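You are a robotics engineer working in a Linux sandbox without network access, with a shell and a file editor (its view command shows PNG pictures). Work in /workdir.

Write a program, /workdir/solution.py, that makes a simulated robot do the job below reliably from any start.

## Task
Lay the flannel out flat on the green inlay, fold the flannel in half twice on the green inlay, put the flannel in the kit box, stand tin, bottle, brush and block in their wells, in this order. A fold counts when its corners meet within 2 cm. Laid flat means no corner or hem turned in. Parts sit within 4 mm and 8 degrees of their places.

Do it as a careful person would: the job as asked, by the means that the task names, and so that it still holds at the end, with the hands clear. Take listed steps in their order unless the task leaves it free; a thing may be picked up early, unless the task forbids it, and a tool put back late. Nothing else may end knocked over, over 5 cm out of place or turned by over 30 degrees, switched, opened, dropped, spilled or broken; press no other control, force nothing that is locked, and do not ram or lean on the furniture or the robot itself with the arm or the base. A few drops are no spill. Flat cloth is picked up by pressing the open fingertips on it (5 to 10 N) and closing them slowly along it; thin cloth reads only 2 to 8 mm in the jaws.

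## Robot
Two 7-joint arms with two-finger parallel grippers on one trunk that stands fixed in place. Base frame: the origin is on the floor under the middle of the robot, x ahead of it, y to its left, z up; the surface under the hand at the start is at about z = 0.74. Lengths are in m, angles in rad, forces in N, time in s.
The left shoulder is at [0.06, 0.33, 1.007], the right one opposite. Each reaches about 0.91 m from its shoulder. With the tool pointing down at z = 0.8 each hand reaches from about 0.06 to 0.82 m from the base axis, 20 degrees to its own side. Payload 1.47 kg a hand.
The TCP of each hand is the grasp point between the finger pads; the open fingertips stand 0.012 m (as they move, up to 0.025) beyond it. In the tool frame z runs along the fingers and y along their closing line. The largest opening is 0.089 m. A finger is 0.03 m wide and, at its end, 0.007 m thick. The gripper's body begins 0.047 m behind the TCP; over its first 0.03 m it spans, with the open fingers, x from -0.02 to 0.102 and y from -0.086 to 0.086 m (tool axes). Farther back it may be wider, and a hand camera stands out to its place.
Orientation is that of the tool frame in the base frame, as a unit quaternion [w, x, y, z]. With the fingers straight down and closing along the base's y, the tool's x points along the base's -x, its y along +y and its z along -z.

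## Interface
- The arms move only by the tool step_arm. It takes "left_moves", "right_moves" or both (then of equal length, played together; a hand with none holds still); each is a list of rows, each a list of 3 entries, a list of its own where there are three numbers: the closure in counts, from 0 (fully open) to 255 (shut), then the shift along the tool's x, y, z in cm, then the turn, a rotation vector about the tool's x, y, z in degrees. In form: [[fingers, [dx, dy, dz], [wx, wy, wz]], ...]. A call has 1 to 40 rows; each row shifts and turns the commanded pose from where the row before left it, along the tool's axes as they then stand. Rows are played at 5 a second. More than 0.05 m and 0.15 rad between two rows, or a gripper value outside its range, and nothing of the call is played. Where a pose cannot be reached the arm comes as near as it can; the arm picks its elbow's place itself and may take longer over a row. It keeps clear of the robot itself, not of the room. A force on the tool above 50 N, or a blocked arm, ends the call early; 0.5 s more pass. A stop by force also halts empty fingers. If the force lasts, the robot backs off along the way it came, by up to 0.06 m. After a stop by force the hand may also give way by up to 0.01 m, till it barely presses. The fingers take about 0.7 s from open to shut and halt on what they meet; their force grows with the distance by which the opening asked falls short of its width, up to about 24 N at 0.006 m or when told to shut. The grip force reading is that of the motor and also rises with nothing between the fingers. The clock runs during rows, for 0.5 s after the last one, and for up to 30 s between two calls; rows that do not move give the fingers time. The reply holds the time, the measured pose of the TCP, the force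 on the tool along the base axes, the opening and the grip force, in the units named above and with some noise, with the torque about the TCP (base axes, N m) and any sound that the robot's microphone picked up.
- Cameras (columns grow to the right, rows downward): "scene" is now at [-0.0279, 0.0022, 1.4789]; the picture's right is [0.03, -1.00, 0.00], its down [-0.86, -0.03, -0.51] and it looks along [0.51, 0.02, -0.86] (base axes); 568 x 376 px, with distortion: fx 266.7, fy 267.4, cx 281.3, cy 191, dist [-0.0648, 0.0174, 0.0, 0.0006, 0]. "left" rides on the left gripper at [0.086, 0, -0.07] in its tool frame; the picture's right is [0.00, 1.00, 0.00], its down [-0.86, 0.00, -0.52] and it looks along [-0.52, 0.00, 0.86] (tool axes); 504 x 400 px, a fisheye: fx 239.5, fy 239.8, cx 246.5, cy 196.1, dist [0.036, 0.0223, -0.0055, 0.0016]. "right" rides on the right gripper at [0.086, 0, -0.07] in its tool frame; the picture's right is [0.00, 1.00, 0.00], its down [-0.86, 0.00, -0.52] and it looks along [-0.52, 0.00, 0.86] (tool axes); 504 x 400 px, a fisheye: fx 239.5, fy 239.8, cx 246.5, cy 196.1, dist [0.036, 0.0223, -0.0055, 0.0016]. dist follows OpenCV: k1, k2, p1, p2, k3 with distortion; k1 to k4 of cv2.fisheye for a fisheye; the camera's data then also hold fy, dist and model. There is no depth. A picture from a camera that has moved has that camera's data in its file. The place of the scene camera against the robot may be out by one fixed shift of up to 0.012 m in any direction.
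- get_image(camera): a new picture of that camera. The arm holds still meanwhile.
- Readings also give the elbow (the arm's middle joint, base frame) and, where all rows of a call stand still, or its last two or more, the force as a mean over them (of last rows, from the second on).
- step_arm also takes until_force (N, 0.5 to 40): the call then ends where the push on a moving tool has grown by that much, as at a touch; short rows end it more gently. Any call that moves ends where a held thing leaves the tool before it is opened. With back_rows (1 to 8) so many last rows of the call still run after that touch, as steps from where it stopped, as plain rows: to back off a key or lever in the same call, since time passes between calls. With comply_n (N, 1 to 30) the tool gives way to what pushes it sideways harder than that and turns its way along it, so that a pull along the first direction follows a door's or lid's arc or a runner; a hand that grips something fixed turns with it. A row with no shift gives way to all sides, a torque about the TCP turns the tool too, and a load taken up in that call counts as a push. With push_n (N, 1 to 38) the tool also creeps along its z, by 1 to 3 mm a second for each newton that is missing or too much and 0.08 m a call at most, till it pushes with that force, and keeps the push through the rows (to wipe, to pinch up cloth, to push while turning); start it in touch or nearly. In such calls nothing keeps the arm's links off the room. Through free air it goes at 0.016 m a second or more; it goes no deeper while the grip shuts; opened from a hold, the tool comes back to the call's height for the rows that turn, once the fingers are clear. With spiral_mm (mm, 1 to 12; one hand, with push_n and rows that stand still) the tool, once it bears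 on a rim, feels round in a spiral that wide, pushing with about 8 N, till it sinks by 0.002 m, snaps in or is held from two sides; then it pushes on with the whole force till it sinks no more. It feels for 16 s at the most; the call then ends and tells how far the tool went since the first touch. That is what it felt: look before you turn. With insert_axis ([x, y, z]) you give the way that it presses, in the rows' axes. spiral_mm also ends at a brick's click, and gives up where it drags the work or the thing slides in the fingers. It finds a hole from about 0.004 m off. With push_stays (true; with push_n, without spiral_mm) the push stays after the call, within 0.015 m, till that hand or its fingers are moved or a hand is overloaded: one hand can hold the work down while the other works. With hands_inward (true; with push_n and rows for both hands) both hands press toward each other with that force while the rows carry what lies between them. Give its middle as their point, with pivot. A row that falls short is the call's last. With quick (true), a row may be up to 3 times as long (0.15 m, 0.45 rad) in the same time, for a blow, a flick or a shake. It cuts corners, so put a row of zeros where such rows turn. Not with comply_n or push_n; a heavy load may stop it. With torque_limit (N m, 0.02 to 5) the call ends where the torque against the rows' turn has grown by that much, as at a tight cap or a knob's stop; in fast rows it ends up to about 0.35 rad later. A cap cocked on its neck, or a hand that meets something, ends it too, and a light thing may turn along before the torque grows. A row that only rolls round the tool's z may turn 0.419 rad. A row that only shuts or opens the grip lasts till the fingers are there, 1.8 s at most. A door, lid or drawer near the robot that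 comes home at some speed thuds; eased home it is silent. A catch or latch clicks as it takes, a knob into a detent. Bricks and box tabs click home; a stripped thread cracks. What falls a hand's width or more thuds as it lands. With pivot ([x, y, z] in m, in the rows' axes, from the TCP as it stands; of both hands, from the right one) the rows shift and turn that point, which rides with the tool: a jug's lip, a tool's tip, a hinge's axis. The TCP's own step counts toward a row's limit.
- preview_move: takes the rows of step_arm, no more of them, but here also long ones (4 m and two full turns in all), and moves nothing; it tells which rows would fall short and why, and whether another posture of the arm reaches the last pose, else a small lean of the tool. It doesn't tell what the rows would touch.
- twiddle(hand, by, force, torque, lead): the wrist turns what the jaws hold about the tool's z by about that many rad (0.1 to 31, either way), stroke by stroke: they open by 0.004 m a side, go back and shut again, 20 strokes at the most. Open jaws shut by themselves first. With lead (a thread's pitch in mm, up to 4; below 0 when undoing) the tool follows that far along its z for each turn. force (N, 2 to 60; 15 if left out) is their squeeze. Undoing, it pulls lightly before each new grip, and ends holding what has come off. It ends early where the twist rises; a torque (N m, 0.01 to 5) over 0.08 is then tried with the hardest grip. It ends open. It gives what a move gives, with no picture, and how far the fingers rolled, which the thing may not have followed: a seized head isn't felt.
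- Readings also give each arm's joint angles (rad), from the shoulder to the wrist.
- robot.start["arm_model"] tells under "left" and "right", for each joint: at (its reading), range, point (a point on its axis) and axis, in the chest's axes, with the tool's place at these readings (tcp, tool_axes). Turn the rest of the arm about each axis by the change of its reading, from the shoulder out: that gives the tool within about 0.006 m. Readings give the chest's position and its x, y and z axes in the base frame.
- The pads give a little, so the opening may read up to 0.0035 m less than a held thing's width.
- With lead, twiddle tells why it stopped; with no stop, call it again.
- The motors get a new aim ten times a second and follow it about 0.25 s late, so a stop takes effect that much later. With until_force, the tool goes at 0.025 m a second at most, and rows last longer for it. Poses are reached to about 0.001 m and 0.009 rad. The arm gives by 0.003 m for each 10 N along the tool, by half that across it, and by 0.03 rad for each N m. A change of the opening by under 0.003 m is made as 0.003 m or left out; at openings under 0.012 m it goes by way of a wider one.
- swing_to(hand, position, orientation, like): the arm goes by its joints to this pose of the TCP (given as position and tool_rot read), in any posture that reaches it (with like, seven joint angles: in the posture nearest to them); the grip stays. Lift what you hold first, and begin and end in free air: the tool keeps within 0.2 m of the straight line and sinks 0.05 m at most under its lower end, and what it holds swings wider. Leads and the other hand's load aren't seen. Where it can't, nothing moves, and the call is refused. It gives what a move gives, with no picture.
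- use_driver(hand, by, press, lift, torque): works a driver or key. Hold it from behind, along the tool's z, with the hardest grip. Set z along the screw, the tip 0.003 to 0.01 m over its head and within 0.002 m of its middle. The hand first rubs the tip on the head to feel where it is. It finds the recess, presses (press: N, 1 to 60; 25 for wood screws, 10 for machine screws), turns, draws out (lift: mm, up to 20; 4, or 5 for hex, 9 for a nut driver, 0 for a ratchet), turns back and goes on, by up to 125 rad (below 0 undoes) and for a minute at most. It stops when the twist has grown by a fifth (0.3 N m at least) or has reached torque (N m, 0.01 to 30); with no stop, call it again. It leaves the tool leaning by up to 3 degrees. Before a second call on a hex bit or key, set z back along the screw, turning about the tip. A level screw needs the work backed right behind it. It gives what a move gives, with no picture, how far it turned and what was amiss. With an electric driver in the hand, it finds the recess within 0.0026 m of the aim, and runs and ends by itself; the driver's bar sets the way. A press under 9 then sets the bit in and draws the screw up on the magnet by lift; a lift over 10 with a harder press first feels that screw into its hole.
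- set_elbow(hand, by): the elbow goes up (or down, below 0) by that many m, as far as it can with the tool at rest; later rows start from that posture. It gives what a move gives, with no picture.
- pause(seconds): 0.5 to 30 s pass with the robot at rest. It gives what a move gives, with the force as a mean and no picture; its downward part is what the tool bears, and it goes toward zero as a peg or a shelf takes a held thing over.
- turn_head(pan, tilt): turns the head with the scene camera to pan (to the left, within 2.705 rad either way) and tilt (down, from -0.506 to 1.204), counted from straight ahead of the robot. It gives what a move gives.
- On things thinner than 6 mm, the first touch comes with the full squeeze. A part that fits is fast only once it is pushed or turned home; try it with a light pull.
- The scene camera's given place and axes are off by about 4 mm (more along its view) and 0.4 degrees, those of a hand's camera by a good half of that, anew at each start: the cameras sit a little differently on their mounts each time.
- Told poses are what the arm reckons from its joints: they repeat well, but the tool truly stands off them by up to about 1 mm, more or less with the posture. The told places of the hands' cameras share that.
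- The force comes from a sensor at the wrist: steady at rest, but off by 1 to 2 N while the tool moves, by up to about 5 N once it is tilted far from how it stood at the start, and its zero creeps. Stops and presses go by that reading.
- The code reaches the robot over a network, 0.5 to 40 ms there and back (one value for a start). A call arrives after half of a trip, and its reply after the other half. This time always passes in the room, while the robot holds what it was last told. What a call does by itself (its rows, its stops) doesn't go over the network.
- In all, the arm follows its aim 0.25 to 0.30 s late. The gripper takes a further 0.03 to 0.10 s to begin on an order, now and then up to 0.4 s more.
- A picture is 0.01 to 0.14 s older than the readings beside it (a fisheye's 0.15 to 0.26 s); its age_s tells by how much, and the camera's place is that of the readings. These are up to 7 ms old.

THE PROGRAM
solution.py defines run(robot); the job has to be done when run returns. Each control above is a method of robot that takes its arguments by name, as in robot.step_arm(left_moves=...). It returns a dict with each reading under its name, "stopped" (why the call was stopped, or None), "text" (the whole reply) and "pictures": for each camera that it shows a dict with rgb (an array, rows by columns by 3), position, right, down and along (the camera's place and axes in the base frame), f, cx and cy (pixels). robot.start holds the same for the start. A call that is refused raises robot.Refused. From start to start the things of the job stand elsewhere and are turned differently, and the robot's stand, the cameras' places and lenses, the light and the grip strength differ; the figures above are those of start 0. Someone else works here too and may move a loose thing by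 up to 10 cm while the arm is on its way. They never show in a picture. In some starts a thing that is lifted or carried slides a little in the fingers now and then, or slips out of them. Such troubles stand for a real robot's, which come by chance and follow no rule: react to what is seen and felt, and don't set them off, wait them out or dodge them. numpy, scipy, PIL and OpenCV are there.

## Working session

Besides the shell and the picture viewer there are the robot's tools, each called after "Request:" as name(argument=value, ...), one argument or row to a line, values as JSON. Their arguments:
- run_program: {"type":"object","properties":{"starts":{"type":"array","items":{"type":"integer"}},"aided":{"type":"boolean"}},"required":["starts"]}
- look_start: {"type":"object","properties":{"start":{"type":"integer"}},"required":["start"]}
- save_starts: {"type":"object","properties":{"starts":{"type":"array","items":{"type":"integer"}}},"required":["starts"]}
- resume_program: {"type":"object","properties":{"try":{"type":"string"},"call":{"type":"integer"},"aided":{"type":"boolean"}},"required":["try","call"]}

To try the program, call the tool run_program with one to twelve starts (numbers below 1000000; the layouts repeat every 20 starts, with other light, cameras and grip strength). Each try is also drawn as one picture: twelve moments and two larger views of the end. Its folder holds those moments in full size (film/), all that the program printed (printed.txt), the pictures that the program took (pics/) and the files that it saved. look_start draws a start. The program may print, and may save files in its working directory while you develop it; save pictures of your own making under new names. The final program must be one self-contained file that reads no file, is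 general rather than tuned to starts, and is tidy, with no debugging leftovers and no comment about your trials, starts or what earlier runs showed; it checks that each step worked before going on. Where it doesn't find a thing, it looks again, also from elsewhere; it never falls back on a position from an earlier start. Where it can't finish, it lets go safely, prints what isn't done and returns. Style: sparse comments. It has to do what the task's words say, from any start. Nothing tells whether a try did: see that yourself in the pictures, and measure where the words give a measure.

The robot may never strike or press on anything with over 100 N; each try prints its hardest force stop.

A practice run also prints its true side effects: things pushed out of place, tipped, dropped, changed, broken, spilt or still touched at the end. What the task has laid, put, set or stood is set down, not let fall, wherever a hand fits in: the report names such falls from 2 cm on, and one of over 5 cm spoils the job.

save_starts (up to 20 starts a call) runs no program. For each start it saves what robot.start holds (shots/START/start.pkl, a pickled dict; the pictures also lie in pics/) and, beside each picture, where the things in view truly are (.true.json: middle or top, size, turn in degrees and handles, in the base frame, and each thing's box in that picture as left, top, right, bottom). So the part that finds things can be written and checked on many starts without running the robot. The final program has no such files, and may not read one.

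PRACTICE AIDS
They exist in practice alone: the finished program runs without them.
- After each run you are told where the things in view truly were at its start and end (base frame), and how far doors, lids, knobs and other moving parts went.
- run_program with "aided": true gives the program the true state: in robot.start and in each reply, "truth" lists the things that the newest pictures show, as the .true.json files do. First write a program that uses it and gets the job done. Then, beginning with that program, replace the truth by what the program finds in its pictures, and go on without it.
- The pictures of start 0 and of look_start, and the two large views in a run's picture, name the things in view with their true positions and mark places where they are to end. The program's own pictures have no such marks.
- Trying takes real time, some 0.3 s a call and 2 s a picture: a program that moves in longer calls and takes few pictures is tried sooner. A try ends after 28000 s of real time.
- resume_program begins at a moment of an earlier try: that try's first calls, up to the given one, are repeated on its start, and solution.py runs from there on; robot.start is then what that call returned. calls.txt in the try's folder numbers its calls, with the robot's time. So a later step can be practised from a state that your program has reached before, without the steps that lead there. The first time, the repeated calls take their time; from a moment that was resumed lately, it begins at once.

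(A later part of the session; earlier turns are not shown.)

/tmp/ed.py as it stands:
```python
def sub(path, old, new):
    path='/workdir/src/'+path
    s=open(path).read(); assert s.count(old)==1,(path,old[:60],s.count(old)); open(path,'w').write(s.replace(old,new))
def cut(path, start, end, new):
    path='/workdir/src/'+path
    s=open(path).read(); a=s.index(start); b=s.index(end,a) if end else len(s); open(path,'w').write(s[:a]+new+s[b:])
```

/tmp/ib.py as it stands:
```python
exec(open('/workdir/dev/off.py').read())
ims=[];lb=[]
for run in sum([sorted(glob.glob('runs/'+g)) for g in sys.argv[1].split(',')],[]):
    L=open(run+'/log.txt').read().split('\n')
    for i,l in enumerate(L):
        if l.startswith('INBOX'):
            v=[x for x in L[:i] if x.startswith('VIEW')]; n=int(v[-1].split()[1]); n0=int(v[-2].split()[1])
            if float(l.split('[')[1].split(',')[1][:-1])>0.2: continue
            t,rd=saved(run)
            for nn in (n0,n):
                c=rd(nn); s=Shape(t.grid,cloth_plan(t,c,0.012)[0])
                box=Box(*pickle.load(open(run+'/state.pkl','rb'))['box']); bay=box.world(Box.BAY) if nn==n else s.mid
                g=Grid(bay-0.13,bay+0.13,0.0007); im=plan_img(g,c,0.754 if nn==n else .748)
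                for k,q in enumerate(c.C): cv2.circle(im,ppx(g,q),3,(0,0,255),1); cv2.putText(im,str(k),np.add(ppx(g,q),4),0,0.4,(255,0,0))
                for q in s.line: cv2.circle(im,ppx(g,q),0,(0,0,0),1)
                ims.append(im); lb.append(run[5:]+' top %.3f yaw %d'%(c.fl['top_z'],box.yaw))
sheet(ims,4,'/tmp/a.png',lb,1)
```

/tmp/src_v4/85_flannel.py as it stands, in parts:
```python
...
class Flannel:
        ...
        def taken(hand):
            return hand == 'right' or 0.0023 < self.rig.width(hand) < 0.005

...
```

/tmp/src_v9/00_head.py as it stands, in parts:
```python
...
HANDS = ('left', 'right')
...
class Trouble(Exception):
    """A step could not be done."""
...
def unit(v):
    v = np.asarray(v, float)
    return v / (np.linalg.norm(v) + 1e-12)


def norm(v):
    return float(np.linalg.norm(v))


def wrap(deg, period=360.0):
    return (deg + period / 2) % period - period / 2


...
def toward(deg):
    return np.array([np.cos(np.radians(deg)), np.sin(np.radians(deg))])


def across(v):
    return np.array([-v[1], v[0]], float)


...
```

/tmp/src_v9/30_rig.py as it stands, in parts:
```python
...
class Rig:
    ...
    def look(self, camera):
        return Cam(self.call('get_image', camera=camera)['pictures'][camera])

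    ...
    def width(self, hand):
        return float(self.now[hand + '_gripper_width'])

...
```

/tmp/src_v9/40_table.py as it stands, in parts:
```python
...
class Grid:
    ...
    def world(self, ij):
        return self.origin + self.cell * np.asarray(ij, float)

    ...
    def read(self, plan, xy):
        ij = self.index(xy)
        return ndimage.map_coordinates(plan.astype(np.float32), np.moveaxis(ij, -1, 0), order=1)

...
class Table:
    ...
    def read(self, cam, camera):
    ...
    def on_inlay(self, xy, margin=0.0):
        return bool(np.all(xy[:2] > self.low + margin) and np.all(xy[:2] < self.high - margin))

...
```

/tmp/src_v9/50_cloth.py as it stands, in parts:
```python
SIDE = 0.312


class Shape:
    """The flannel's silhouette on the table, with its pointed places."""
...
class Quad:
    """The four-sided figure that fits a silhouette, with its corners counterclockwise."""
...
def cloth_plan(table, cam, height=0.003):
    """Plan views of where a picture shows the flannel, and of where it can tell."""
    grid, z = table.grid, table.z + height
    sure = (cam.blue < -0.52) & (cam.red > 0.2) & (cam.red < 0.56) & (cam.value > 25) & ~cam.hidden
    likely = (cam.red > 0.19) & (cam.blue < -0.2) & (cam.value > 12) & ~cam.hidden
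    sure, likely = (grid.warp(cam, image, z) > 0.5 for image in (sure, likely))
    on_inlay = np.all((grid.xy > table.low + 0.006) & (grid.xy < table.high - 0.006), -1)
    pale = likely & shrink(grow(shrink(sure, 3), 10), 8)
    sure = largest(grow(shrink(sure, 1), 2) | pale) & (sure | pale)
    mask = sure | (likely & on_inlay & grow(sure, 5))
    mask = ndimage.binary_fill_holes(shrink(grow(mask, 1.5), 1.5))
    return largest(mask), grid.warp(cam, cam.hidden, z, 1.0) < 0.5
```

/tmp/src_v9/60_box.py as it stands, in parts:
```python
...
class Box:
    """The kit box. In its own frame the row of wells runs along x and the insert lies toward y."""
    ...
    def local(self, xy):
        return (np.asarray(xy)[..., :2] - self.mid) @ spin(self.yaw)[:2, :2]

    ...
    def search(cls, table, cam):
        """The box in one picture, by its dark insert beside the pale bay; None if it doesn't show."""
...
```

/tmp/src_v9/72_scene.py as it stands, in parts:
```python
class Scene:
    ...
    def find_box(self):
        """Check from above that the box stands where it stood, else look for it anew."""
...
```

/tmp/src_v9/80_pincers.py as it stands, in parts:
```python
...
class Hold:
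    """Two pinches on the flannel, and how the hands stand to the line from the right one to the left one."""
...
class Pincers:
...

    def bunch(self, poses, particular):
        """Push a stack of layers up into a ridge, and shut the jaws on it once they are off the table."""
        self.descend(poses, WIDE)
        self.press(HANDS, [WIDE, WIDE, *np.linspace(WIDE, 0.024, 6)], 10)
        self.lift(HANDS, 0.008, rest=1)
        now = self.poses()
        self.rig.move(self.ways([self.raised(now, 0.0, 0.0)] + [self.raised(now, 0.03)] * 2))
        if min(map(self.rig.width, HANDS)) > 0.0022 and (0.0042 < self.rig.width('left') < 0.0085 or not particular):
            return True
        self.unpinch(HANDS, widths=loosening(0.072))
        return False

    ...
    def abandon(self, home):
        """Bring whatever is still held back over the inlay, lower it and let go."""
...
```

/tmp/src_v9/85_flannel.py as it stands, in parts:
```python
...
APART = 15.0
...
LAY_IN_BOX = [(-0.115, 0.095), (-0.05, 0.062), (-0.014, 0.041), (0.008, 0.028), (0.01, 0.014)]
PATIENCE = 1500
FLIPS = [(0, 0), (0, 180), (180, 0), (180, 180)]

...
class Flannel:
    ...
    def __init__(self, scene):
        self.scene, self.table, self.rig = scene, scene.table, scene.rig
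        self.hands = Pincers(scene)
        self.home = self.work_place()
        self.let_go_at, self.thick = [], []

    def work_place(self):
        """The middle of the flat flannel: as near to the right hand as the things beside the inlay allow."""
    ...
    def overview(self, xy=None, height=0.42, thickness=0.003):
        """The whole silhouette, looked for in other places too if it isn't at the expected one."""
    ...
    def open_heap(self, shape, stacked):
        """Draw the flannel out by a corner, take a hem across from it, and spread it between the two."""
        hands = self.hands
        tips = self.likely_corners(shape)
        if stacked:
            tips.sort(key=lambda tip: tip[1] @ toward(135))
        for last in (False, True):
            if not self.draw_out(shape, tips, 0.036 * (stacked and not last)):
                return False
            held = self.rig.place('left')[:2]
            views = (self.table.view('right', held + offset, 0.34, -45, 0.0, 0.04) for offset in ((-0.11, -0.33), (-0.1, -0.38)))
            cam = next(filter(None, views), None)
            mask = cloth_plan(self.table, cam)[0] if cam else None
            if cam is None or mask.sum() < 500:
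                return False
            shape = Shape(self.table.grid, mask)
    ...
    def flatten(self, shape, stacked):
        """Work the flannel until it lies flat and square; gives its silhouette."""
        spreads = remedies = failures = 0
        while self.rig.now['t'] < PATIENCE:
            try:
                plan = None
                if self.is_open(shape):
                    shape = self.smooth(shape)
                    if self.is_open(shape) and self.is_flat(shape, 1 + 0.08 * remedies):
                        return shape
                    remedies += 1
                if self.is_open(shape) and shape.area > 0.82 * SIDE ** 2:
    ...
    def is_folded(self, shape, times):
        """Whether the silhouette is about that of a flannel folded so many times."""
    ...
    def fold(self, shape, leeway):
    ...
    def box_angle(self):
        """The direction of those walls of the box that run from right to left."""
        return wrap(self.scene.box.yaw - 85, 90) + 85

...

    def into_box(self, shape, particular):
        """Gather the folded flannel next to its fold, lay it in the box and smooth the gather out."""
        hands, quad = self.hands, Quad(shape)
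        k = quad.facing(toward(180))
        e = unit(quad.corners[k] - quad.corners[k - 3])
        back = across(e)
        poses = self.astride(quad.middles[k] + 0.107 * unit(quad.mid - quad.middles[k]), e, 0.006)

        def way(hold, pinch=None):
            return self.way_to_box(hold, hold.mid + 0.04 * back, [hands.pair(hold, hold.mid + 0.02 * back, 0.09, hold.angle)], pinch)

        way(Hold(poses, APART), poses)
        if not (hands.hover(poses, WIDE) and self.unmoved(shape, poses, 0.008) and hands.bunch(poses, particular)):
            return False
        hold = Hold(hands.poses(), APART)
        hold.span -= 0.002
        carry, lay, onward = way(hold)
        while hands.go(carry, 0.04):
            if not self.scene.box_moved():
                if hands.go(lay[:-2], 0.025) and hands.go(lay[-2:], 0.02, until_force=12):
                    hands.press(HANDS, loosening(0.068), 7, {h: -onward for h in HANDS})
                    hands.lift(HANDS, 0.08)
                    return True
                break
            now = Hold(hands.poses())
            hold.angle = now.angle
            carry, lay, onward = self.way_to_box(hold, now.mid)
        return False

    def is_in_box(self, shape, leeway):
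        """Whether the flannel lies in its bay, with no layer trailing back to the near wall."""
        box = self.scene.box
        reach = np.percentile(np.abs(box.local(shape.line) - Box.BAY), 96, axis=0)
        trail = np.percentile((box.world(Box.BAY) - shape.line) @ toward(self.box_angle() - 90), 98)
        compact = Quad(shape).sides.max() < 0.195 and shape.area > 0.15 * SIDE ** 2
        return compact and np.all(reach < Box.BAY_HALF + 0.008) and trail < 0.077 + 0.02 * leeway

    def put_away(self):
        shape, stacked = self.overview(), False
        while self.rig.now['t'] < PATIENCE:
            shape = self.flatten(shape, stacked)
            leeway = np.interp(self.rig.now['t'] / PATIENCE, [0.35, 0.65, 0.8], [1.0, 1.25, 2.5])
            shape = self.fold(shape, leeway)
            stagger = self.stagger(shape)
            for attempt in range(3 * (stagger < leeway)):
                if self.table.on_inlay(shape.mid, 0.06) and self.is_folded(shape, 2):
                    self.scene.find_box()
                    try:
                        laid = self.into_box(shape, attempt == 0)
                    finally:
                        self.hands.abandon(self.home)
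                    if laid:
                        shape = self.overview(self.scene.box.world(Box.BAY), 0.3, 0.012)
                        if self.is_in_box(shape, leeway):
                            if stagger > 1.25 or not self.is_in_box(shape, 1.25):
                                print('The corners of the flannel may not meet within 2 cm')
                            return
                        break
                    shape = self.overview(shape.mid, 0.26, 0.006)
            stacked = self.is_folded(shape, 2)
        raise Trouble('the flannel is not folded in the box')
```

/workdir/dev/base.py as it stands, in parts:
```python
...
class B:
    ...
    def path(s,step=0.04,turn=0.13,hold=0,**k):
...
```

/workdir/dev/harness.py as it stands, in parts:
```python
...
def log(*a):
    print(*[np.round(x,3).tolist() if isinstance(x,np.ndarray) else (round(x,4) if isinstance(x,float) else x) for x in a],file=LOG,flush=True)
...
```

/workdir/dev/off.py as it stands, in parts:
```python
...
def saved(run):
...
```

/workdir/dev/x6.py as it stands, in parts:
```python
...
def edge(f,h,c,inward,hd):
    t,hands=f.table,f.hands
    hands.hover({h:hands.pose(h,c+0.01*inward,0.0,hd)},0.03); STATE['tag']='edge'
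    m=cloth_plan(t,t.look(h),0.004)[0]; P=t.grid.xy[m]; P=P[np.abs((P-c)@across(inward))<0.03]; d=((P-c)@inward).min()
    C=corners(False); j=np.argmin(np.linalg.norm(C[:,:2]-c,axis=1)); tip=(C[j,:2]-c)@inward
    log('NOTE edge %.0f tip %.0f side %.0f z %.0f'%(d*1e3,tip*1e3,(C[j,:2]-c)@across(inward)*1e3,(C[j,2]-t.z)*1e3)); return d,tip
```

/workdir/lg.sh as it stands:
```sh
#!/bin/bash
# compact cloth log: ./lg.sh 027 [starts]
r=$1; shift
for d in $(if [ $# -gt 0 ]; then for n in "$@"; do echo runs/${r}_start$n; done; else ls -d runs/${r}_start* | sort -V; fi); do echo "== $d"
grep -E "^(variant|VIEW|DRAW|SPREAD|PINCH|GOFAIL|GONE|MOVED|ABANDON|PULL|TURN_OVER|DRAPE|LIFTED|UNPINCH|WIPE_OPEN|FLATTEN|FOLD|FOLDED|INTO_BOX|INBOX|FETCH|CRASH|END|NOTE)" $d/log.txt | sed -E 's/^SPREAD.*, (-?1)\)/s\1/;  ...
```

```bash
cd /workdir; sed -i 's/sheet(ims,4,/sheet(ims,6,/; s/0.0007/0.00085/' /tmp/ib.py; sed -i "s/        if l.startswith('INBOX'):/        if l.startswith('INBOX') and not L[i-2].startswith('INBOX'):/" /tmp/ib.py; python /tmp/ib.py '072_*'; ./lg.sh 072 98 102 106 100 96 | cut -c1-210
```

```text
== runs/072_start98
variant 0 
 40 a.20 [260,58,160,171] [283,173] b37 s14 .19 d [106,127,176,68,231,68]  NOTE flatten False 53.4 P [23] D P [2] D P [36] NOTE E28 
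 72 a.44 [286,282,308,50] [352,280] b41 s19 .42 d [215,183,268,142,139,255]  s-1 UNPINCH 82 UNPINCH 82 UNPINCH 88 UNPINCH 88 UNPINCH 94 UNPINCH 94 PINCH 94 False [0.0464,23] ABANDON 98 
 101 a.40 [311,243,70,282] [350,234] b38 s20 .39 d [207,174,260,151,119,259]  P [23] D P [23] D P [23] NOTE E28 
 133 a.34 [264,213,100,400] [461,192] b53 s24 .33 d [281,137,182,245,400,49]  P [23] D P [23] NOTE E10 
 154 a.60 [307,302,76,401] [452,307] b12 s9 .58 d [187,272,278,286,434,117]  s-1 P [29,2] NOTE flat 
 169 a.82 [286,296,280,270] [432,364] b19 s17 .79 d [285,242,261,289,420,336] tuck [16,31,3,27] s1 P [16,2] NOTE E28 
 187 a.91 [292,275,312,314] [447,393] b15 s18 .88 d [309,261,285,292,433,376] tuck [7,21,8,24] WIPE  
 199 a.91 [311,312,291,275] [445,392] b14 s17 .88 d [307,261,285,293,432,376] tuck [7,21,7,22] WIPE  
 211 a.91 [290,274,312,313] [445,393] b12 s16 .88 d [307,261,288,296,432,380] tuck [7,22,7,19] P [2,2] NOTE E28 DRAPE 220 True 
 223 a.71 [222,312,217,310] [388,373] b6 s4 .69 d [310,146,285,148,347,315] tuck [79,74,2,0] WIPE  
 232 a.71 [222,312,218,309] [387,374] b6 s4 .68 d [310,147,285,147,347,315] tuck [79,74,2,2] WIPE  
 242 a.71 [221,314,218,308] [386,375] b7 s5 .69 d [313,146,285,147,347,318] tuck [79,74,2,2] TURN_OVER 242  s-1 P [23,29] NOTE flat 
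 257 a.94 [305,312,281,308] [440,412] b12 s8 .9 d [297,273,292,293,436,378] tuck [20,4,13,0] WIPE  
 266 a.94 [306,310,280,309] [441,411] b8 s6 .9 d [297,273,295,302,436,387] tuck [12,3,12,1] WIPE  
 275 a.94 [305,310,280,309] [441,410] b7 s5 .9 d [297,273,295,303,436,388] tuck [11,4,12,1] NOTE side 84 20 PL 
 287 a.96 [304,312,293,311] [444,418] b7 s6 .94 d [300,284,301,305,443,397] tuck [10,0,13,2] NOTE side 88 14 PL 
 299 a.98 [312,308,301,309] [443,426] b7 s6 .96 d [305,307,300,302,441,417] tuck [10,5,3,0] NOTE side -90 10 PL 
 312 a.99 [309,308,308,308] [442,429] b6 s5 .96 d [304,307,301,310,444,420] tuck [8,2,3,4] NOTE 136 8 PL 
 328 a1.00 [310,310,306,313] [443,433] b5 s5 .98 d [311,307,305,310,444,428] tuck [7,3,3,2] NOTE 137 6 PL 
 344 a1.01 [311,310,310,313] [442,438] b5 s3 .98 d [312,311,306,312,445,432] tuck [7,3,3,3] FLATTEN 344  NOTE flat 3118 [[0.258,-7,0.741],[0.252,0.305,0.741],[0.563,0.317,0.745],[0.569,0.011,0.751]] NOTE troubl
== runs/072_start102
variant 8 
 41 a.29 [305,165,27,379] [392,175] b100 s32 .28 d [125,162,202,182,279,97]  NOTE flatten False 53.8 P [19] D P [24] NOTE E10 
 62 a.66 [287,309,120,364] [437,326] b6 s15 .64 d [168,291,275,305,436,149]  s-1 P [84,17] NOTE flat 
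 76 a.93 [309,311,284,297] [444,404] b19 s15 .89 d [281,257,308,306,444,363] tuck [3,44,3,4] WIPE  
 87 a.99 [305,305,310,313] [438,434] b16 s11 .96 d [290,275,307,313,441,396] tuck [4,35,1,4] s1 P [24,24] NOTE E10 
 104 a1.00 [315,311,305,313] [442,438] b7 s6 .98 d [312,313,303,305,441,431] tuck [11,2,3,5] NOTE 135 5 PL 
 119 a1.01 [313,311,312,313] [443,440] b5 s4 .99 d [313,313,311,311,441,442] tuck [5,3,0,5] FLATTEN 119  NOTE flat 741 [[0.68,0.169,0.746],[0.367,0.169,0.741],[0.37,-0.144,0.743],[0.681,-0.142,0.742]] P [24,19]
 132 a.51 [311,156,316,158] [350,351] b9 s7 .5 d [10,313,2,310,308,316]  FOLDED 1 True NOTE gather 138 True [36,41] NOTE flat DRAPE 141 True 
 147 a.27 [163,170,165,151] [230,228] b17 s11 .27 d [8,30,43,12,33,15]  NOTE fold2 xy 42 3d 43 [[-7,-1,5],[-1,-5,2],[20,17,3],[-12,-10,11]] stagger 2.30 NOTE flatten True 260.4 P [17] D P [19] NOTE E10 
 167 a.91 [291,316,285,294] [423,416] b18 s13 .88 d [260,257,292,314,427,361] tuck [53,6,4,3] WIPE  
 176 a.93 [292,315,292,297] [425,421] b20 s14 .89 d [263,254,295,314,428,362] tuck [57,7,3,2] s1 P [24,24] NOTE E10 
 194 a.98 [313,315,297,302] [438,430] b10 s7 .94 d [312,309,300,301,437,427] tuck [1,4,5,7] NOTE side -1 11 PL 
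 207 a1.00 [312,309,308,314] [440,439] b8 s7 .96 d [311,309,315,306,442,436] tuck [1,4,6,5] FLATTEN 207  NOTE flat 1606 [[0.378,0.183,0.744],[0.371,-0.128,0.741],[0.68,-0.14,0.741],[0.684,0.175,0.743]] P [96,91
 219 a.51 [156,313,156,313] [350,349] b5 s3 .51 d [292,37,314,10,319,288]  FOLDED 1 True NOTE refuse [84,29] UNPINCH 228 UNPINCH 228 NOTE refuse [79,77] UNPINCH 234 UNPINCH 234 NOTE gather 237 True [31,89] NOTE
 246 a.27 [173,167,159,149] [228,230] b23 s19 .27 d [24,36,35,6,34,28]  NOTE fold2 xy 36 3d 36 [[-8,-7,1],[16,-10,4],[4,24,6],[-12,-7,5]] stagger 1.50 
 254 a.27 [183,161,152,153] [222,235] b23 s18 .27 d [26,40,31,5,30,29]  NOTE jog xy 40 3d 40 [[-7,-5,1],[16,-14,8],[1,23,7],[-11,-5,4]] stagger 2.34 NOTE flatten True 481.8 P [19] D P [19] NOTE E10 
 274 a.69 [303,294,134,356] [434,327] b15 s8 .67 d [276,280,298,143,183,411]  s-1 P [29,19] NOTE flat 
 288 a.94 [294,309,304,299] [432,421] b13 s13 .91 d [303,292,297,296,422,418] tuck [3,12,5,7] WIPE  
 298 a.96 [304,301,310,302] [439,422] b9 s7 .93 d [306,303,304,300,424,433] tuck [2,10,4,3] WIPE  
 308 a.96 [304,299,309,303] [438,421] b9 s6 .93 d [306,304,304,300,424,434] tuck [2,7,3,4] NOTE side 4 11 PL 
 320 a.98 [299,316,314,299] [443,425] b8 s6 .95 d [318,307,303,300,429,440] tuck [2,4,6,3] NOTE side -174 10 PL 
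 332 a1.00 [307,310,310,313] [450,425] b7 s6 .97 d [317,307,314,305,434,445] tuck [3,5,8,7] NOTE 138 14 PL 
 344 a1.00 [312,309,307,311] [443,433] b5 s4 .97 d [317,311,310,315,451,434] tuck [2,4,6,2] NOTE 47 6 PL 
 356 a1.02 [314,313,310,315] [439,447] b6 s5 .99 d [317,314,313,316,447,444] tuck [1,3,7,3] FLATTEN 356  NOTE flat 2899 [[0.654,-0.122,0.744],[0.641,0.195,0.741],[0.327,0.183,0.741],[0.338,-0.13,0.743]] P [19,1
 368 a.52 [155,324,160,310] [356,351] b10 s8 .51 d [317,13,315,22,308,324]  FOLDED 1 True NOTE gather 376 True [36,29] NOTE flat DRAPE 379 True 
 385 a.27 [156,146,170,171] [219,235] b17 s12 .26 d [32,27,14,19,8,20]  NOTE fold2 xy 32 3d 32 [[5,13,6],[-13,-13,1],[7,5,5],[0,-4,13]] stagger 2.41 NOTE flatten True 735.4 P [19] D P [24] D P [29] NOTE E10 NOT
== runs/072_start106
variant 7 
 40 a.30 [202,237,330,48] [350,216] b53 s19 .29 d [112,191,245,63,294,59]  NOTE flatten False 56.3 P [2] D P [24] NOTE E10 
 61 a.62 [270,304,114,356] [424,318] b9 s20 .6 d [178,287,270,301,440,133]  s-1 P [2,24] NOTE flat 
 75 a.75 [246,267,262,302] [381,381] b24 s23 .72 d [204,286,274,305,404,350] tuck [47,11,9,13] s1 ABANDON 78 
 81 a.75 [246,268,261,301] [381,380] b24 s23 .72 d [204,286,274,305,404,350] tuck [47,11,9,13] P [29] D P [24] NOTE E10 
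 101 a.68 [304,303,124,367] [442,326] b9 s10 .65 d [183,283,287,302,446,142]  s-1 P [24,15] NOTE flat 
 115 a.74 [283,293,254,241] [377,379] b26 s20 .71 d [227,193,293,289,400,277] tuck [4,92,29,17] s1 P [15,24] NOTE E10 GOFAIL 122 [0.0,24] ABANDON 125 
 128 a.27 [363,108,183,194] [369,214] b62 s17 .27 d [169,176,219,102,320,86]  P [24] D P [29] NOTE E10 
 151 a.31 [235,200,99,398] [427,205] b31 s18 .3 d [127,289,273,148,410,25]  P [29] D P [29] D P [33] NOTE E10 
 183 a.48 [227,259,125,331] [370,306] b51 s38 .46 d [219,165,203,102,268,223]  SPREAD None UNPINCH 191 UNPINCH 191 UNPINCH 197 UNPINCH 197 UNPINCH 203 UNPINCH 203 PINCH 203 False [0.0469] DRAW 203 False ABANDON
 207 a.45 [208,263,124,310] [346,310] b53 s39 .43 d [208,168,197,106,269,209]  SPREAD None P [2] D P [33] NOTE E10 
 228 a.71 [316,286,147,353] [437,328] b23 s12 .67 d [285,138,277,288,215,415] tuck [119,22,10,11] s-1 P [24,2] NOTE flat 
 243 a.74 [289,250,260,261] [375,374] b20 s20 .7 d [295,207,267,232,349,362] tuck [63,32,15,21] s1 P [29,29] NOTE E10 
 257 a.81 [284,300,257,272] [392,395] b8 s11 .78 d [311,209,289,281,378,393] tuck [39,6,8,15] NOTE side -88 32 PL 
 272 a.83 [313,271,271,272] [404,392] b5 s12 .8 d [306,235,291,273,388,394] tuck [43,4,3,6] SPREAD None P [2,2] NOTE flat DRAPE 281 True 
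 284 a.59 [198,301,176,306] [365,348] b11 s8 .57 d [308,92,294,93,333,297]  WIPE  
 293 a.59 [198,301,177,305] [365,347] b11 s9 .57 d [307,92,294,94,332,297]  TURN_OVER 293  s1 P [29,2] NOTE E10 
 307 a.96 [298,307,314,298] [436,424] b7 s12 .93 d [308,293,304,305,438,418] tuck [5,1,11,15] NOTE side -90 11 PL NOTE trouble Trouble('time') ABANDON 316 END 317 3240 
== runs/072_start100
variant 2 
 42 a.27 [189,249,361,46] [381,198] b80 s22 .26 d [106,181,232,60,287,56]  NOTE flatten False 59.2 P [19] D P [81] NOTE E28 
 63 a.79 [295,311,194,332] [440,357] b10 s9 .76 d [307,286,296,152,445,234] tuck [117,10,10,1] s-1 P [19,19] NOTE flat 
 77 a.94 [300,322,305,287] [449,408] b27 s22 .92 d [294,294,241,279,446,325] tuck [66,5,20,12] WIPE  
 86 a.84 [310,324,239,279] [411,399] b26 s17 .82 d [301,294,274,230,411,361] tuck [4,8,34,7] SPREAD None P [19,33] NOTE flat DRAPE 96 True 
 99 a.65 [316,223,300,185] [376,362] b14 s14 .63 d [311,130,299,104,341,310]  WIPE  
 108 a.65 [314,223,300,186] [377,360] b11 s14 .63 d [312,132,300,104,342,312]  WIPE  
 117 a.65 [315,224,301,185] [377,361] b10 s14 .63 d [311,132,300,104,342,311]  TURN_OVER 117  s1 P [19,3] NOTE E10 
 134 a.99 [308,314,312,302] [437,437] b7 s8 .97 d [307,309,312,303,444,427] tuck [10,2,4,9] NOTE side -91 9 PL 
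 147 a1.00 [307,310,311,310] [439,437] b6 s10 .97 d [305,309,312,312,447,429] tuck [10,3,4,8] NOTE 43 5 PL 
 160 a1.01 [311,313,313,309] [441,441] b5 s9 .99 d [311,313,313,312,447,437] tuck [9,3,4,7] FLATTEN 160  NOTE flat 1086 [[0.66,-0.073,0.741],[0.666,0.238,0.741],[0.353,0.252,0.741],[0.348,-0.061,0.749]] P [19,2
 172 a.48 [318,146,312,144] [345,349] b8 s6 .47 d [314,26,311,29,320,307]  NOTE flatten False 300.9 s1 P [22,22] NOTE E10 
 190 a.51 [161,307,151,323] [349,354] b7 s5 .5 d [315,28,307,48,321,304]  P [22] D P [19] NOTE E28 
 211 a.60 [291,311,107,356] [446,292] b17 s11 .58 d [300,297,194,301,447,110]  s-1 P [19,19] NOTE flat 
 226 a.95 [296,305,306,303] [444,410] b7 s9 .93 d [307,301,308,304,446,416] tuck [3,4,9,7] NOTE side 90 12 PL 
 236 a.98 [309,305,302,308] [445,420] b6 s6 .95 d [316,301,306,306,446,423] tuck [2,2,5,7] NOTE side -89 9 PL 
 248 a.98 [306,304,306,308] [446,420] b4 s7 .95 d [316,303,312,304,449,425] tuck [4,3,6,3] NOTE 138 15 PL 
 261 a1.02 [310,312,314,312] [443,440] b3 s4 .98 d [317,309,312,313,443,441] tuck [4,2,2,1] FLATTEN 261  NOTE flat 2098 [[0.583,0.257,0.741],[0.267,0.234,0.743],[0.289,-0.074,0.742],[0.6,-0.055,0.748]] P [19,19
 273 a.51 [312,158,312,154] [347,350] b6 s5 .5 d [1,311,15,302,312,302]  FOLDED 1 True NOTE gather 279 True [33,44] NOTE flat DRAPE 282 True 
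 288 a.27 [166,168,153,153] [229,223] b10 s10 .26 d [4,16,20,33,15,34]  NOTE fold2 xy 34 3d 34 [[-2,11,5],[1,12,3],[2,-3,8],[-1,-22,1]] stagger 1.12 
 296 a.26 [160,156,154,157] [227,216] b11 s8 .25 d [2,16,24,30,16,28]  NOTE jog xy 30 3d 30 [[-2,10,3],[-2,8,2],[1,1,15],[1,-20,1]] stagger 0.96 
 304 a.25 [157,151,153,159] [222,216] b13 s9 .24 d [4,17,24,24,15,24]  NOTE jog xy 24 3d 24 [[-3,7,3],[0,8,1],[-1,2,17],[3,-16,1]] stagger 0.42 NOTE bunch 314 True [48,85] NOTE boxmoved 316 False INTO_BOX 320 T
 323 a.22 [156,127,146,148] [201,206] b6 s5 .22 d [3,20,26,20,19,17]  INBOX True [0.082,0.086] NOTE box xy 25 3d 26 [[-1,7,9],[-3,5,9],[13,0,20],[-9,-11,11]] True INBOX True [0.082,0.086] NOTE box xy 25 3d 26 [
== runs/072_start96
variant 10 
 40 a.26 [193,230,342,29] [359,194] b67 s19 .26 d [107,178,221,104,285,84]  NOTE flatten False 52.3 P [18] D P [18] NOTE E10 
 61 a.66 [80,414,362,300] [472,311] b64 s25 .64 d [291,299,209,230,413,138]  s-1 UNPINCH 71 UNPINCH 71 P [21,21] NOTE flat 
 82 a.82 [292,263,263,303] [414,378] b17 s23 .8 d [294,272,292,277,407,396] tuck [35,0,10,17] WIPE  
 91 a.83 [293,263,264,303] [414,378] b16 s24 .8 d [295,272,292,278,408,396] tuck [36,0,11,19] SPREAD None P [21,21] NOTE E10 DRAPE 101 True 
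 104 a.71 [299,232,312,210] [381,373] b7 s8 .69 d [306,157,310,123,334,342] tuck [84,72,4,2] WIPE  
 113 a.71 [300,233,311,210] [381,373] b5 s8 .68 d [306,159,312,123,337,342] tuck [84,72,2,2] WIPE  
 122 a.71 [302,233,309,208] [381,372] b4 s8 .68 d [306,159,310,122,336,340] tuck [85,71,2,1] TURN_OVER 122  s-1 P [21,21] NOTE flat 
 137 a.99 [308,313,313,305] [440,436] b6 s6 .95 d [310,307,302,314,440,432] tuck [1,3,5,3] NOTE 44 5 PL 
 147 a1.00 [309,312,316,306] [438,441] b4 s5 .97 d [313,311,305,315,440,440] tuck [0,2,8,3] FLATTEN 147  NOTE flat 989 [[0.681,-0.042,0.742],[0.685,0.271,0.748],[0.374,0.273,0.747],[0.366,-0.032,0.741]] P [21,2
 159 a.51 [313,155,313,156] [347,352] b4 s2 .5 d [315,10,310,4,314,311]  FOLDED 1 True NOTE gather 165 True [35,38] NOTE flat DRAPE 168 True 
 174 a.26 [168,158,148,155] [230,214] b8 s6 .25 d [13,12,10,11,19,10]  NOTE fold2 xy 19 3d 19 [[-10,0,3],[1,-6,2],[9,3,1],[0,3,6]] stagger 0.58 
 182 a.26 [159,158,157,157] [231,215] b12 s10 .26 d [18,7,17,10,20,17]  NOTE jog xy 17 3d 20 [[-9,3,12],[4,-8,7],[6,-4,1],[0,8,12]] stagger 0.29 NOTE bunch 192 True [49,32] NOTE boxmoved 194 False INTO_BOX 198 
 201 a.22 [109,180,173,148] [219,208] b42 s25 .23 d [20,88,102,13,91,20]  INBOX False [0.111,0.1] NOTE box xy 99 3d 102 [[6,21,11],[19,6,10],[-41,-53,37],[18,26,12]] False NOTE flatten False 380.1 P [49] FETCH 
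 214 a.16 [195,70,97,180] [207,152] b33 s16 .15 d [28,64,80,9,76,29]  UNPINCH 222 UNPINCH 222 UNPINCH 228 UNPINCH 228 UNPINCH 234 UNPINCH 234 PINCH 234 False [0.0465] DRAW 234 False ABANDON 235 
 238 a.19 [172,157,107,117] [204,176] b19 s18 .18 d [30,82,82,9,73,33]  UNPINCH 246 UNPINCH 246 UNPINCH 252 UNPINCH 252 UNPINCH 258 UNPINCH 258 PINCH 258 False [0.0465] DRAW 258 False ABANDON 259 
 262 a.19 [129,101,150,177] [206,177] b18 s17 .19 d [29,86,89,22,70,16]  P [38] D UNPINCH 281 UNPINCH 281 UNPINCH 287 UNPINCH 287 UNPINCH 293 UNPINCH 293 PINCH 293 False [0.0469] DRAW 293 False ABANDON 294 
 300 a.20 [146,113,138,164] [214,178] b13 s11 .2 d [36,64,62,30,32,16]  P [21] FETCH 307  ABANDON 310 
 313 a.29 [267,107,172,186] [291,223] b39 s19 .28 d [86,82,140,87,70,173]  P [24] D P [21] D P [24] NOTE E10 NOTE trouble Trouble('time') ABANDON 342 END 343 3738 
```

View /tmp/a.png

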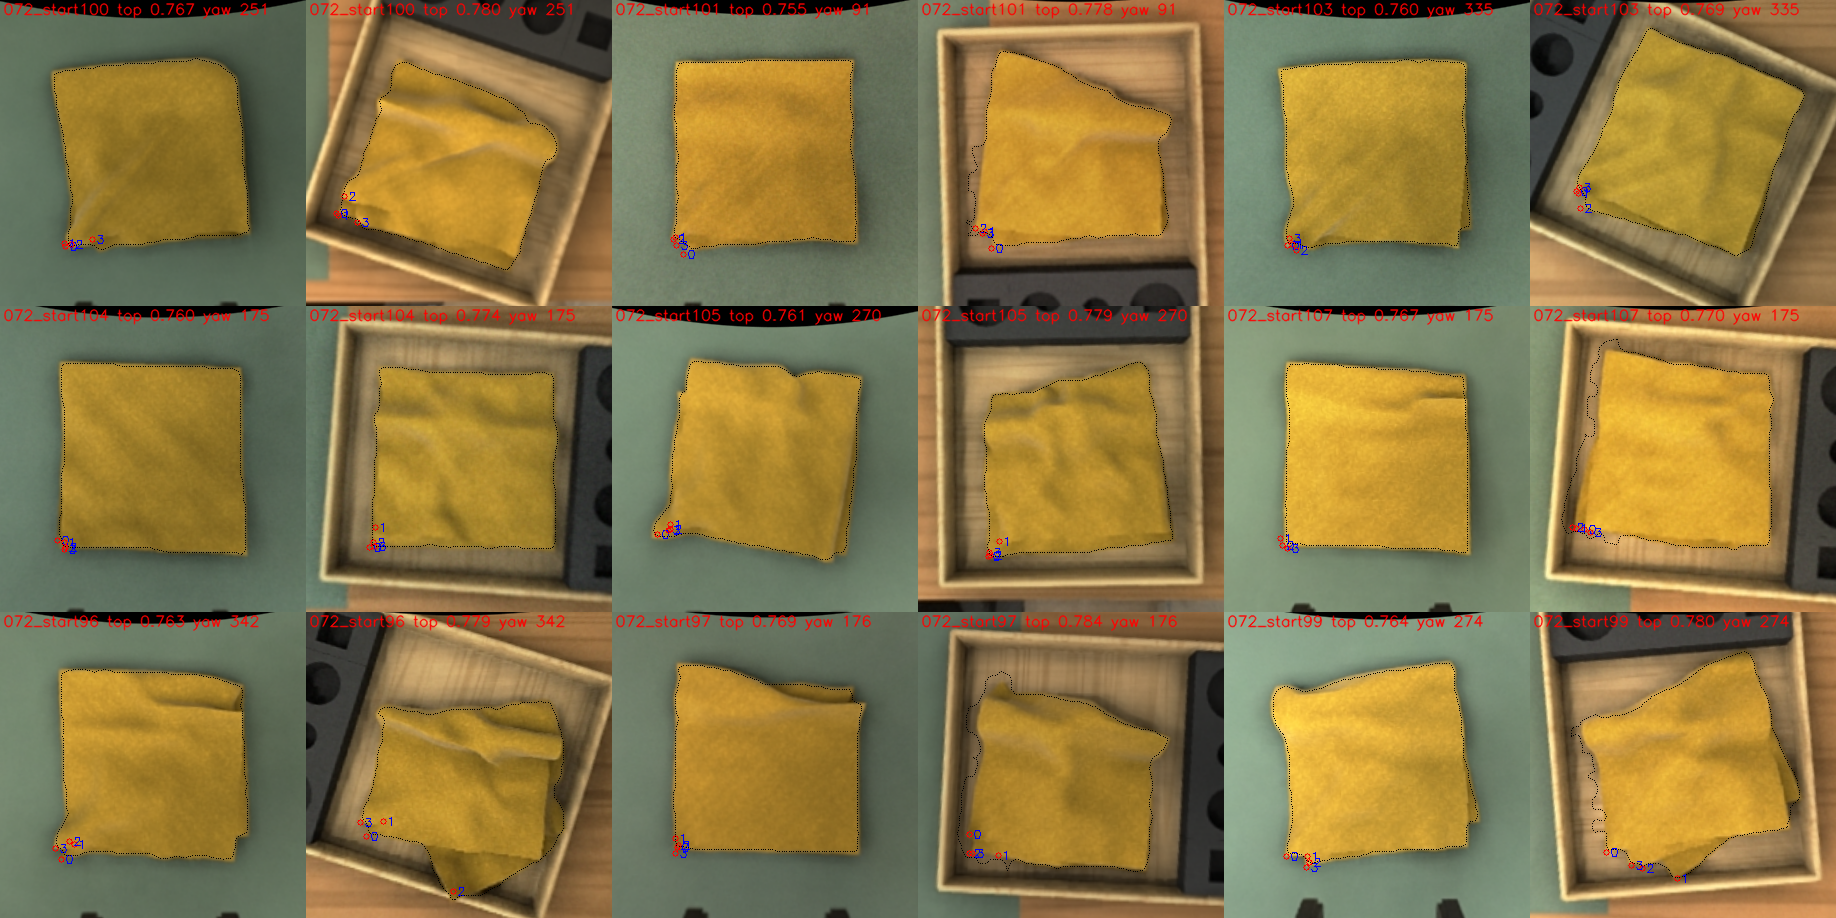

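```bash
cd /workdir; cat > /tmp/bh.py <<'E'
exec(open('/workdir/dev/off.py').read())
def sure_plan(t,c,h):
    lo,hi=t.low,t.high; t.low,t.high=hi,lo
    m=cloth_plan(t,c,h)[0]; t.low,t.high=lo,hi; return m
for run in sorted(glob.glob('runs/062_start*')+glob.glob('runs/065_start*')+glob.glob('runs/06[6-9]_start47')+glob.glob('runs/07[01]_start47')+glob.glob('runs/072_start*')):
    L=open(run+'/log.txt').read().split('\n')
    for i,l in enumerate(L):
        if l.startswith('INBOX') and not L[i-2].startswith('INBOX'):
            v=[x for x in L[:i] if x.startswith('VIEW')]; n=int(v[-1].split()[1])
            if float(l.split('[')[1].split(',')[1][:-1])>0.2: continue
            if not os.path.exists(run+'/state.pkl'):
                import shutil; shutil.copy('runs/048_start47/state.pkl',run+'/state.pkl')
            t,rd=saved(run); c=rd(n); s=Shape(t.grid,sure_plan(t,c,0.012))
            b=[x for x in L[:i] if x.startswith('BOX')]
            box=Box(*pickle.load(open(run+'/state.pkl','rb'))['box'])
            if b: box=Box(np.array(eval(b[-1].split('BOX ')[1].split(']')[0]+']')),float(b[-1].split(']')[1].split()[0]),box.z)
            on=toward(wrap(box.yaw-85,90)-5); u=(s.line-box.world(Box.BAY))@on; w=(s.line-s.mid)@across(on); um=(s.line-s.mid)@on
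            near=(np.abs(w)<0.064)&(um<0); r=um[near]-np.polyval(np.polyfit(w[near],um[near],1),w[near])
            half=um<-0.02
            print(run[5:],'xy %3.0f'%(1e3*max(norm((a-b)[:2]) for a in c.C for b in c.C)),'u',np.round(1e3*np.percentile(u,[2,98])),'ragged %.1f'%(1e3*np.ptp(r)),'ptp %.0f'%(1e3*np.ptp(um[near])),'width %.0f'%(1e3*np.ptp(w[half])),'area %.3f'%(s.area/SIDE**2))
for run,ns in(('runs/070_start47',(9,10)),):
    t,rd=saved(run); s=Shape(t.grid,cloth_plan(t,rd(3),0.006)[0]); print(Quad(s).corners)
    for n in ns:
        c=rd(n); m,k=cloth_plan(t,c,0.005); P=t.grid.xy[m]; print(n,np.percentile(P[:,0],[0.5,2]),P[:,1].min(),P[:,1].max(),c.last['left_position'])
E
python /tmp/bh.py 2>&1 | sort -k3 -n; for n in 99 101; do grep -E "^VIEW|refuse|NOTE bunch" runs/072_start$n/log.txt | tail -6 | cut -c1-140; done; python - <<'E'
import glob,re
rows=[]
for f in sorted(glob.glob('runs/0[567]*_start*/log.txt')):
    L=[l for l in open(f).read().split('\n') if l.startswith(('VIEW','PINCH','FLATTEN'))]
    for i,l in enumerate(L[:-2]):
        if l.startswith('FLATTEN') and L[i+1].startswith('PINCH') and L[i+2].startswith('VIEW'):
            m=re.search(r'd \[(.*?)\]',L[i+2].split('|')[1]); rows.append((sorted(map(int,m[1].split(',')))[1],L[i+1].split('True')[-1]))
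print(' '.join('%d%s'%(a,b.replace('0.00','').replace(' ','')) for a,b in sorted(rows)))
E
```

```text
 [0.39973113 0.06537859]
 [0.54914639 0.07071109]
 [0.56223702 0.22321574]]
[[0.40049137 0.23592932]
10 [0.43 0.43] 0.07399999999999995 0.14600000000000002 [0.5084, 0.2049, 0.802]
9 [0.43  0.432] 0.122 0.236 [0.5084, 0.2049, 0.802]
062_start75 xy  15 u [-98.  73.] ragged 3.8 ptp 20 width 162 area 0.247
065_start93 xy  15 u [-78.  78.] ragged 2.2 ptp 7 width 162 area 0.221
065_start89 xy  16 u [-87.  73.] ragged 3.6 ptp 16 width 155 area 0.197
072_start105 xy  16 u [-82.  79.] ragged 4.1 ptp 10 width 158 area 0.225
072_start107 xy  16 u [-74.  86.] ragged 7.6 ptp 8 width 168 area 0.244
062_start72 xy  17 u [-99.  50.] ragged 3.4 ptp 13 width 156 area 0.204
062_start76 xy  17 u [-71.  89.] ragged 3.0 ptp 9 width 165 area 0.245
065_start88 xy  18 u [-88.  74.] ragged 1.9 ptp 15 width 160 area 0.219
072_start103 xy  18 u [-76.  92.] ragged 10.5 ptp 16 width 158 area 0.245
072_start104 xy  18 u [-79.  77.] ragged 3.2 ptp 8 width 158 area 0.239
062_start79 xy  19 u [-82.  86.] ragged 4.9 ptp 18 width 161 area 0.233
070_start47 xy  19 u [-78.  57.] ragged 2.5 ptp 9 width 169 area 0.207
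071_start47 xy  20 u [-75.  78.] ragged 2.6 ptp 9 width 167 area 0.227
067_start47 xy  21 u [-83.  81.] ragged 2.5 ptp 12 width 161 area 0.247
072_start101 xy  22 u [-77.  86.] ragged 4.5 ptp 6 width 163 area 0.219
062_start73 xy  23 u [-82.  89.] ragged 3.0 ptp 20 width 157 area 0.244
072_start100 xy  25 u [-85.  58.] ragged 5.8 ptp 6 width 158 area 0.217
072_start97 xy  30 u [-87.  62.] ragged 7.6 ptp 10 width 155 area 0.213
065_start86 xy  32 u [-84.  79.] ragged 6.4 ptp 6 width 158 area 0.235
065_start91 xy  32 u [-97.  66.] ragged 6.2 ptp 7 width 174 area 0.234
066_start47 xy  32 u [-102.   43.] ragged 9.7 ptp 19 width 161 area 0.216
062_start82 xy  36 u [-104.   27.] ragged 3.3 ptp 6 width 181 area 0.206
068_start47 xy  61 u [-55.  98.] ragged 4.6 ptp 5 width 151 area 0.237
062_start77 xy  62 u [-81.  78.] ragged 2.4 ptp 8 width 164 area 0.223
072_start99 xy  64 u [-94.  90.] ragged 34.2 ptp 34 width 168 area 0.235
065_start95 xy  72 u [-104.   46.] ragged 6.9 ptp 7 width 174 area 0.225
069_start47 xy  82 u [-104.   69.] ragged 17.1 ptp 27 width 163 area 0.263
065_start87 xy  85 u [-127.   33.] ragged 52.2 ptp 50 width 158 area 0.209
072_start96 xy  99 u [-107.   71.] ragged 48.6 ptp 43 width 164 area 0.224
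VIEW 193 area 0.25 sides [146, 166, 154, 147] diag [212, 220] blunt 5 stray 8 | open 0.25 d [24, 11, 7, 10, 14, 15] 
NOTE refuse [0.0109, 0.0038]
NOTE bunch 206 False [0.0723, 0.072]
VIEW 211 area 0.25 sides [156, 162, 156, 146] diag [220, 218] blunt 11 stray 10 | open 0.26 d [21, 7, 6, 21, 22, 11] 
NOTE bunch 221 True [0.0102, 0.0038]
VIEW 230 area 0.24 sides [161, 128, 165, 158] diag [225, 207] blunt 17 stray 14 | open 0.24 d [64, 32, 9, 24, 33, 41] 
VIEW 160 area 0.26 sides [164, 157, 155, 151] diag [225, 219] blunt 3 stray 5 | open 0.26 d [15, 16, 9, 8, 17, 13] 
NOTE refuse [0.0041, 0.0085]
NOTE bunch 173 False [0.0724, 0.0721]
VIEW 178 area 0.26 sides [154, 151, 161, 156] diag [219, 221] blunt 7 stray 5 | open 0.25 d [17, 13, 9, 12, 20, 9] 
NOTE bunch 188 True [0.0048, 0.0044]
VIEW 198 area 0.22 sides [175, 173, 100, 151] diag [218, 199] blunt 9 stray 10 | open 0.22 d [16, 12, 9, 16, 24, 5] 
3[19,19] 4[19,26] 4[2,2] 4[23,2] 5[2,2] 5[21,21] 5[26,2] 6[26,19] 7[2,2] 7[2,2] 7[23,2] 8[2,2] 8[2,2] 8[22,22] 9[2,2] 9[21,21] 9[21,21] 9[21,21] 10[19,19] 10[2,24] 10[2,2] 10[21,21] 10[21,21] 10[24,19] 11[2,2] 13[21,24] 13[0.01,2] 14[21,21] 14[21,21] 15[19,19] 15[19,19] 15[2,2] 16[2,2] 16[97,21] 19[2,2] 22[19,19] 22[23,21] 23[19,19] 24[21,21] 28[24,21] 29[19,22] 29[21,21] 37[96,91] 38[2,2]
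```

```bash
cd /workdir; cat > /tmp/e10.py <<'E'
exec(open('/tmp/ed.py').read())
F='85_flannel.py'
sub('50_cloth.py',"""    on_inlay = np.all((grid.xy > table.low + 0.006) & (grid.xy < table.high - 0.006), -1)
""","""    on_inlay = np.all((grid.xy > table.low + 0.006) & (grid.xy < table.high - 0.006), -1) & (height < IN_BOX)
""")
sub('50_cloth.py',"SIDE = 0.312\n","SIDE = 0.312\nIN_BOX = 0.012\n")
sub('80_pincers.py',"def bunch(self, poses, particular):","def bunch(self, poses, taken):")
sub('80_pincers.py',"> 0.0022 and (0.0042 < self.rig.width('left') < 0.0085 or not particular):","> 0.0022 and taken():")
sub(F,"def into_box(self, shape, particular):","def into_box(self, shape, attempt):")
sub(F,"quad.middles[k] + 0.107 * unit(quad.mid - quad.middles[k]), e, 0.006)","quad.middles[k] + (0.107, 0.101, 0.105)[attempt] * unit(quad.mid - quad.middles[k]), e, 0.006)")
sub(F,"""        way(Hold(poses, APART), poses)
""","""        def taken():
            return attempt == 2 or (self.rig.width('left') < 0.0085 and self.has_left(quad.middles[k], back))

        way(Hold(poses, APART), poses)
""")
sub(F,"hands.bunch(poses, particular)","hands.bunch(poses, taken)")
sub(F,"""    def into_box(self""","""    def has_left(self, edge, outward):
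        \"\"\"Whether a pinch has drawn every layer away from the line on which an edge lay.\"\"\"
        masks = (cloth_plan(self.table, self.table.look(hand), 0.005)[0] for hand in HANDS)
        return all(np.sum((self.table.grid.xy[mask] - edge) @ outward > -0.015) < 25 for mask in masks)

    def into_box(self""")
cut(F,"    def is_in_box(self",None,'''    def is_in_box(self, shape, leeway):
        """Whether the flannel lies in its bay, with no layer trailing out of its near edge."""
        box, onward = self.scene.box, toward(self.box_angle() - 90)
        reach = np.percentile(np.abs(box.local(shape.line) - Box.BAY), 96, axis=0)
        ahead, aside = (shape.line - box.world(Box.BAY)) @ onward, (shape.line - shape.mid) @ across(onward)
        near = (np.abs(aside) < 0.064) & ((shape.line - shape.mid) @ onward < 0)
        ragged = np.ptp(ahead[near] - np.polyval(np.polyfit(aside[near], ahead[near], 1), aside[near]))
        neat = ragged < 0.014 * leeway and -np.percentile(ahead, 2) < 0.073 + 0.02 * leeway
        return neat and np.all(reach < Box.BAY_HALF + 0.008) and shape.area > 0.15 * SIDE ** 2

    def carry_over(self, shape):
        """Move the folded flannel to the box; gives its silhouette, wherever it then lies."""
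        for attempt in range(3):
            if not (self.table.on_inlay(shape.mid, 0.06) and self.is_folded(shape, 2)):
                break
            self.scene.find_box()
            try:
                laid = self.into_box(shape, attempt)
            finally:
                self.hands.abandon(self.home)
            if laid:
                return self.overview(self.scene.box.world(Box.BAY), 0.3, IN_BOX)
            shape = self.overview(shape.mid, 0.26, 0.006)
        return shape

    def put_away(self):
        """Flatten, fold and box the flannel, all over again for as long as a check fails."""
        shape, stacked = self.overview(), False
        while time.time() < self.deadline:
            shape = self.flatten(shape, stacked)
            leeway = np.interp(self.rig.now['t'], [600, 1800, 2800], [1.0, 1.25, 2.5])
            shape = self.fold(shape, leeway)
            stagger = self.stagger(shape)
            if stagger < leeway:
                shape = self.carry_over(shape)
                if self.is_in_box(shape, leeway):
                    if stagger > 1.25 or not self.is_in_box(shape, 1.25):
                        print('The corners of the flannel may not meet within 2 cm')
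                    return
            stacked = self.is_folded(shape, 2)
        raise Trouble('the flannel is not folded in the box')
''')
sub(F,"PATIENCE = 1500\n","PATIENCE = 7800\n")
sub(F,"while self.rig.now['t'] < PATIENCE:","while time.time() < self.deadline:")
sub(F,"""        self.let_go_at, self.thick = [], []
""","""        self.let_go_at, self.thick = [], []
        self.deadline = time.time() + PATIENCE
""")
sub(F,"0.036 * (stacked and not last)","0.036 * bool((stacked or self.thick) and not last)")
E
python /tmp/e10.py; sed -n 1,16p src/00_head.py; grep -n "class Box" -A16 src/60_box.py; grep -h SEATED runs/072_start*/log.txt | cut -c1-60 | sort | awk '{print $2,$3}' | uniq -c
```

```text
import itertools

import cv2
import numpy as np
from scipy import ndimage, optimize
from scipy.spatial.transform import Rotation

HANDS = ('left', 'right')
SIDES = {'left': 1, 'right': -1}
EYE = np.array([0.086, 0.0, -0.07])
UP = np.array([0.0, 0.0, 1.0])


class Trouble(Exception):
    """A step could not be done."""

6:class Box:
7-    """The kit box. In its own frame the row of wells runs along x and the insert lies toward y."""
8-
9-    HALF = np.array([0.106, 0.136])
10-    RIM, INSERT, FLOOR = 0.03, 0.027, 0.008
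11-    BAY, BAY_HALF = np.array([0.0, -0.033]), np.array([0.1, 0.097])
12-    ROW = 0.097
13-    WELLS = {'tin': (-0.066, 0.023), 'bottle': (-0.016, 0.012), 'brush': (0.029, 0.018), 'block': (0.075, 0.0135)}
14-
15-    def __init__(self, mid, yaw, z):
16-        self.mid, self.yaw, self.z = np.array(mid, float), float(yaw), z
17-        self.seen = {}
18-
19-    def world(self, uv):
20-        return self.mid + np.asarray(uv) @ spin(self.yaw)[:2, :2].T
21-
22-    def local(self, xy):
      1 False brush
     16 True block
     16 True bottle
     16 True brush
     16 True tin
```

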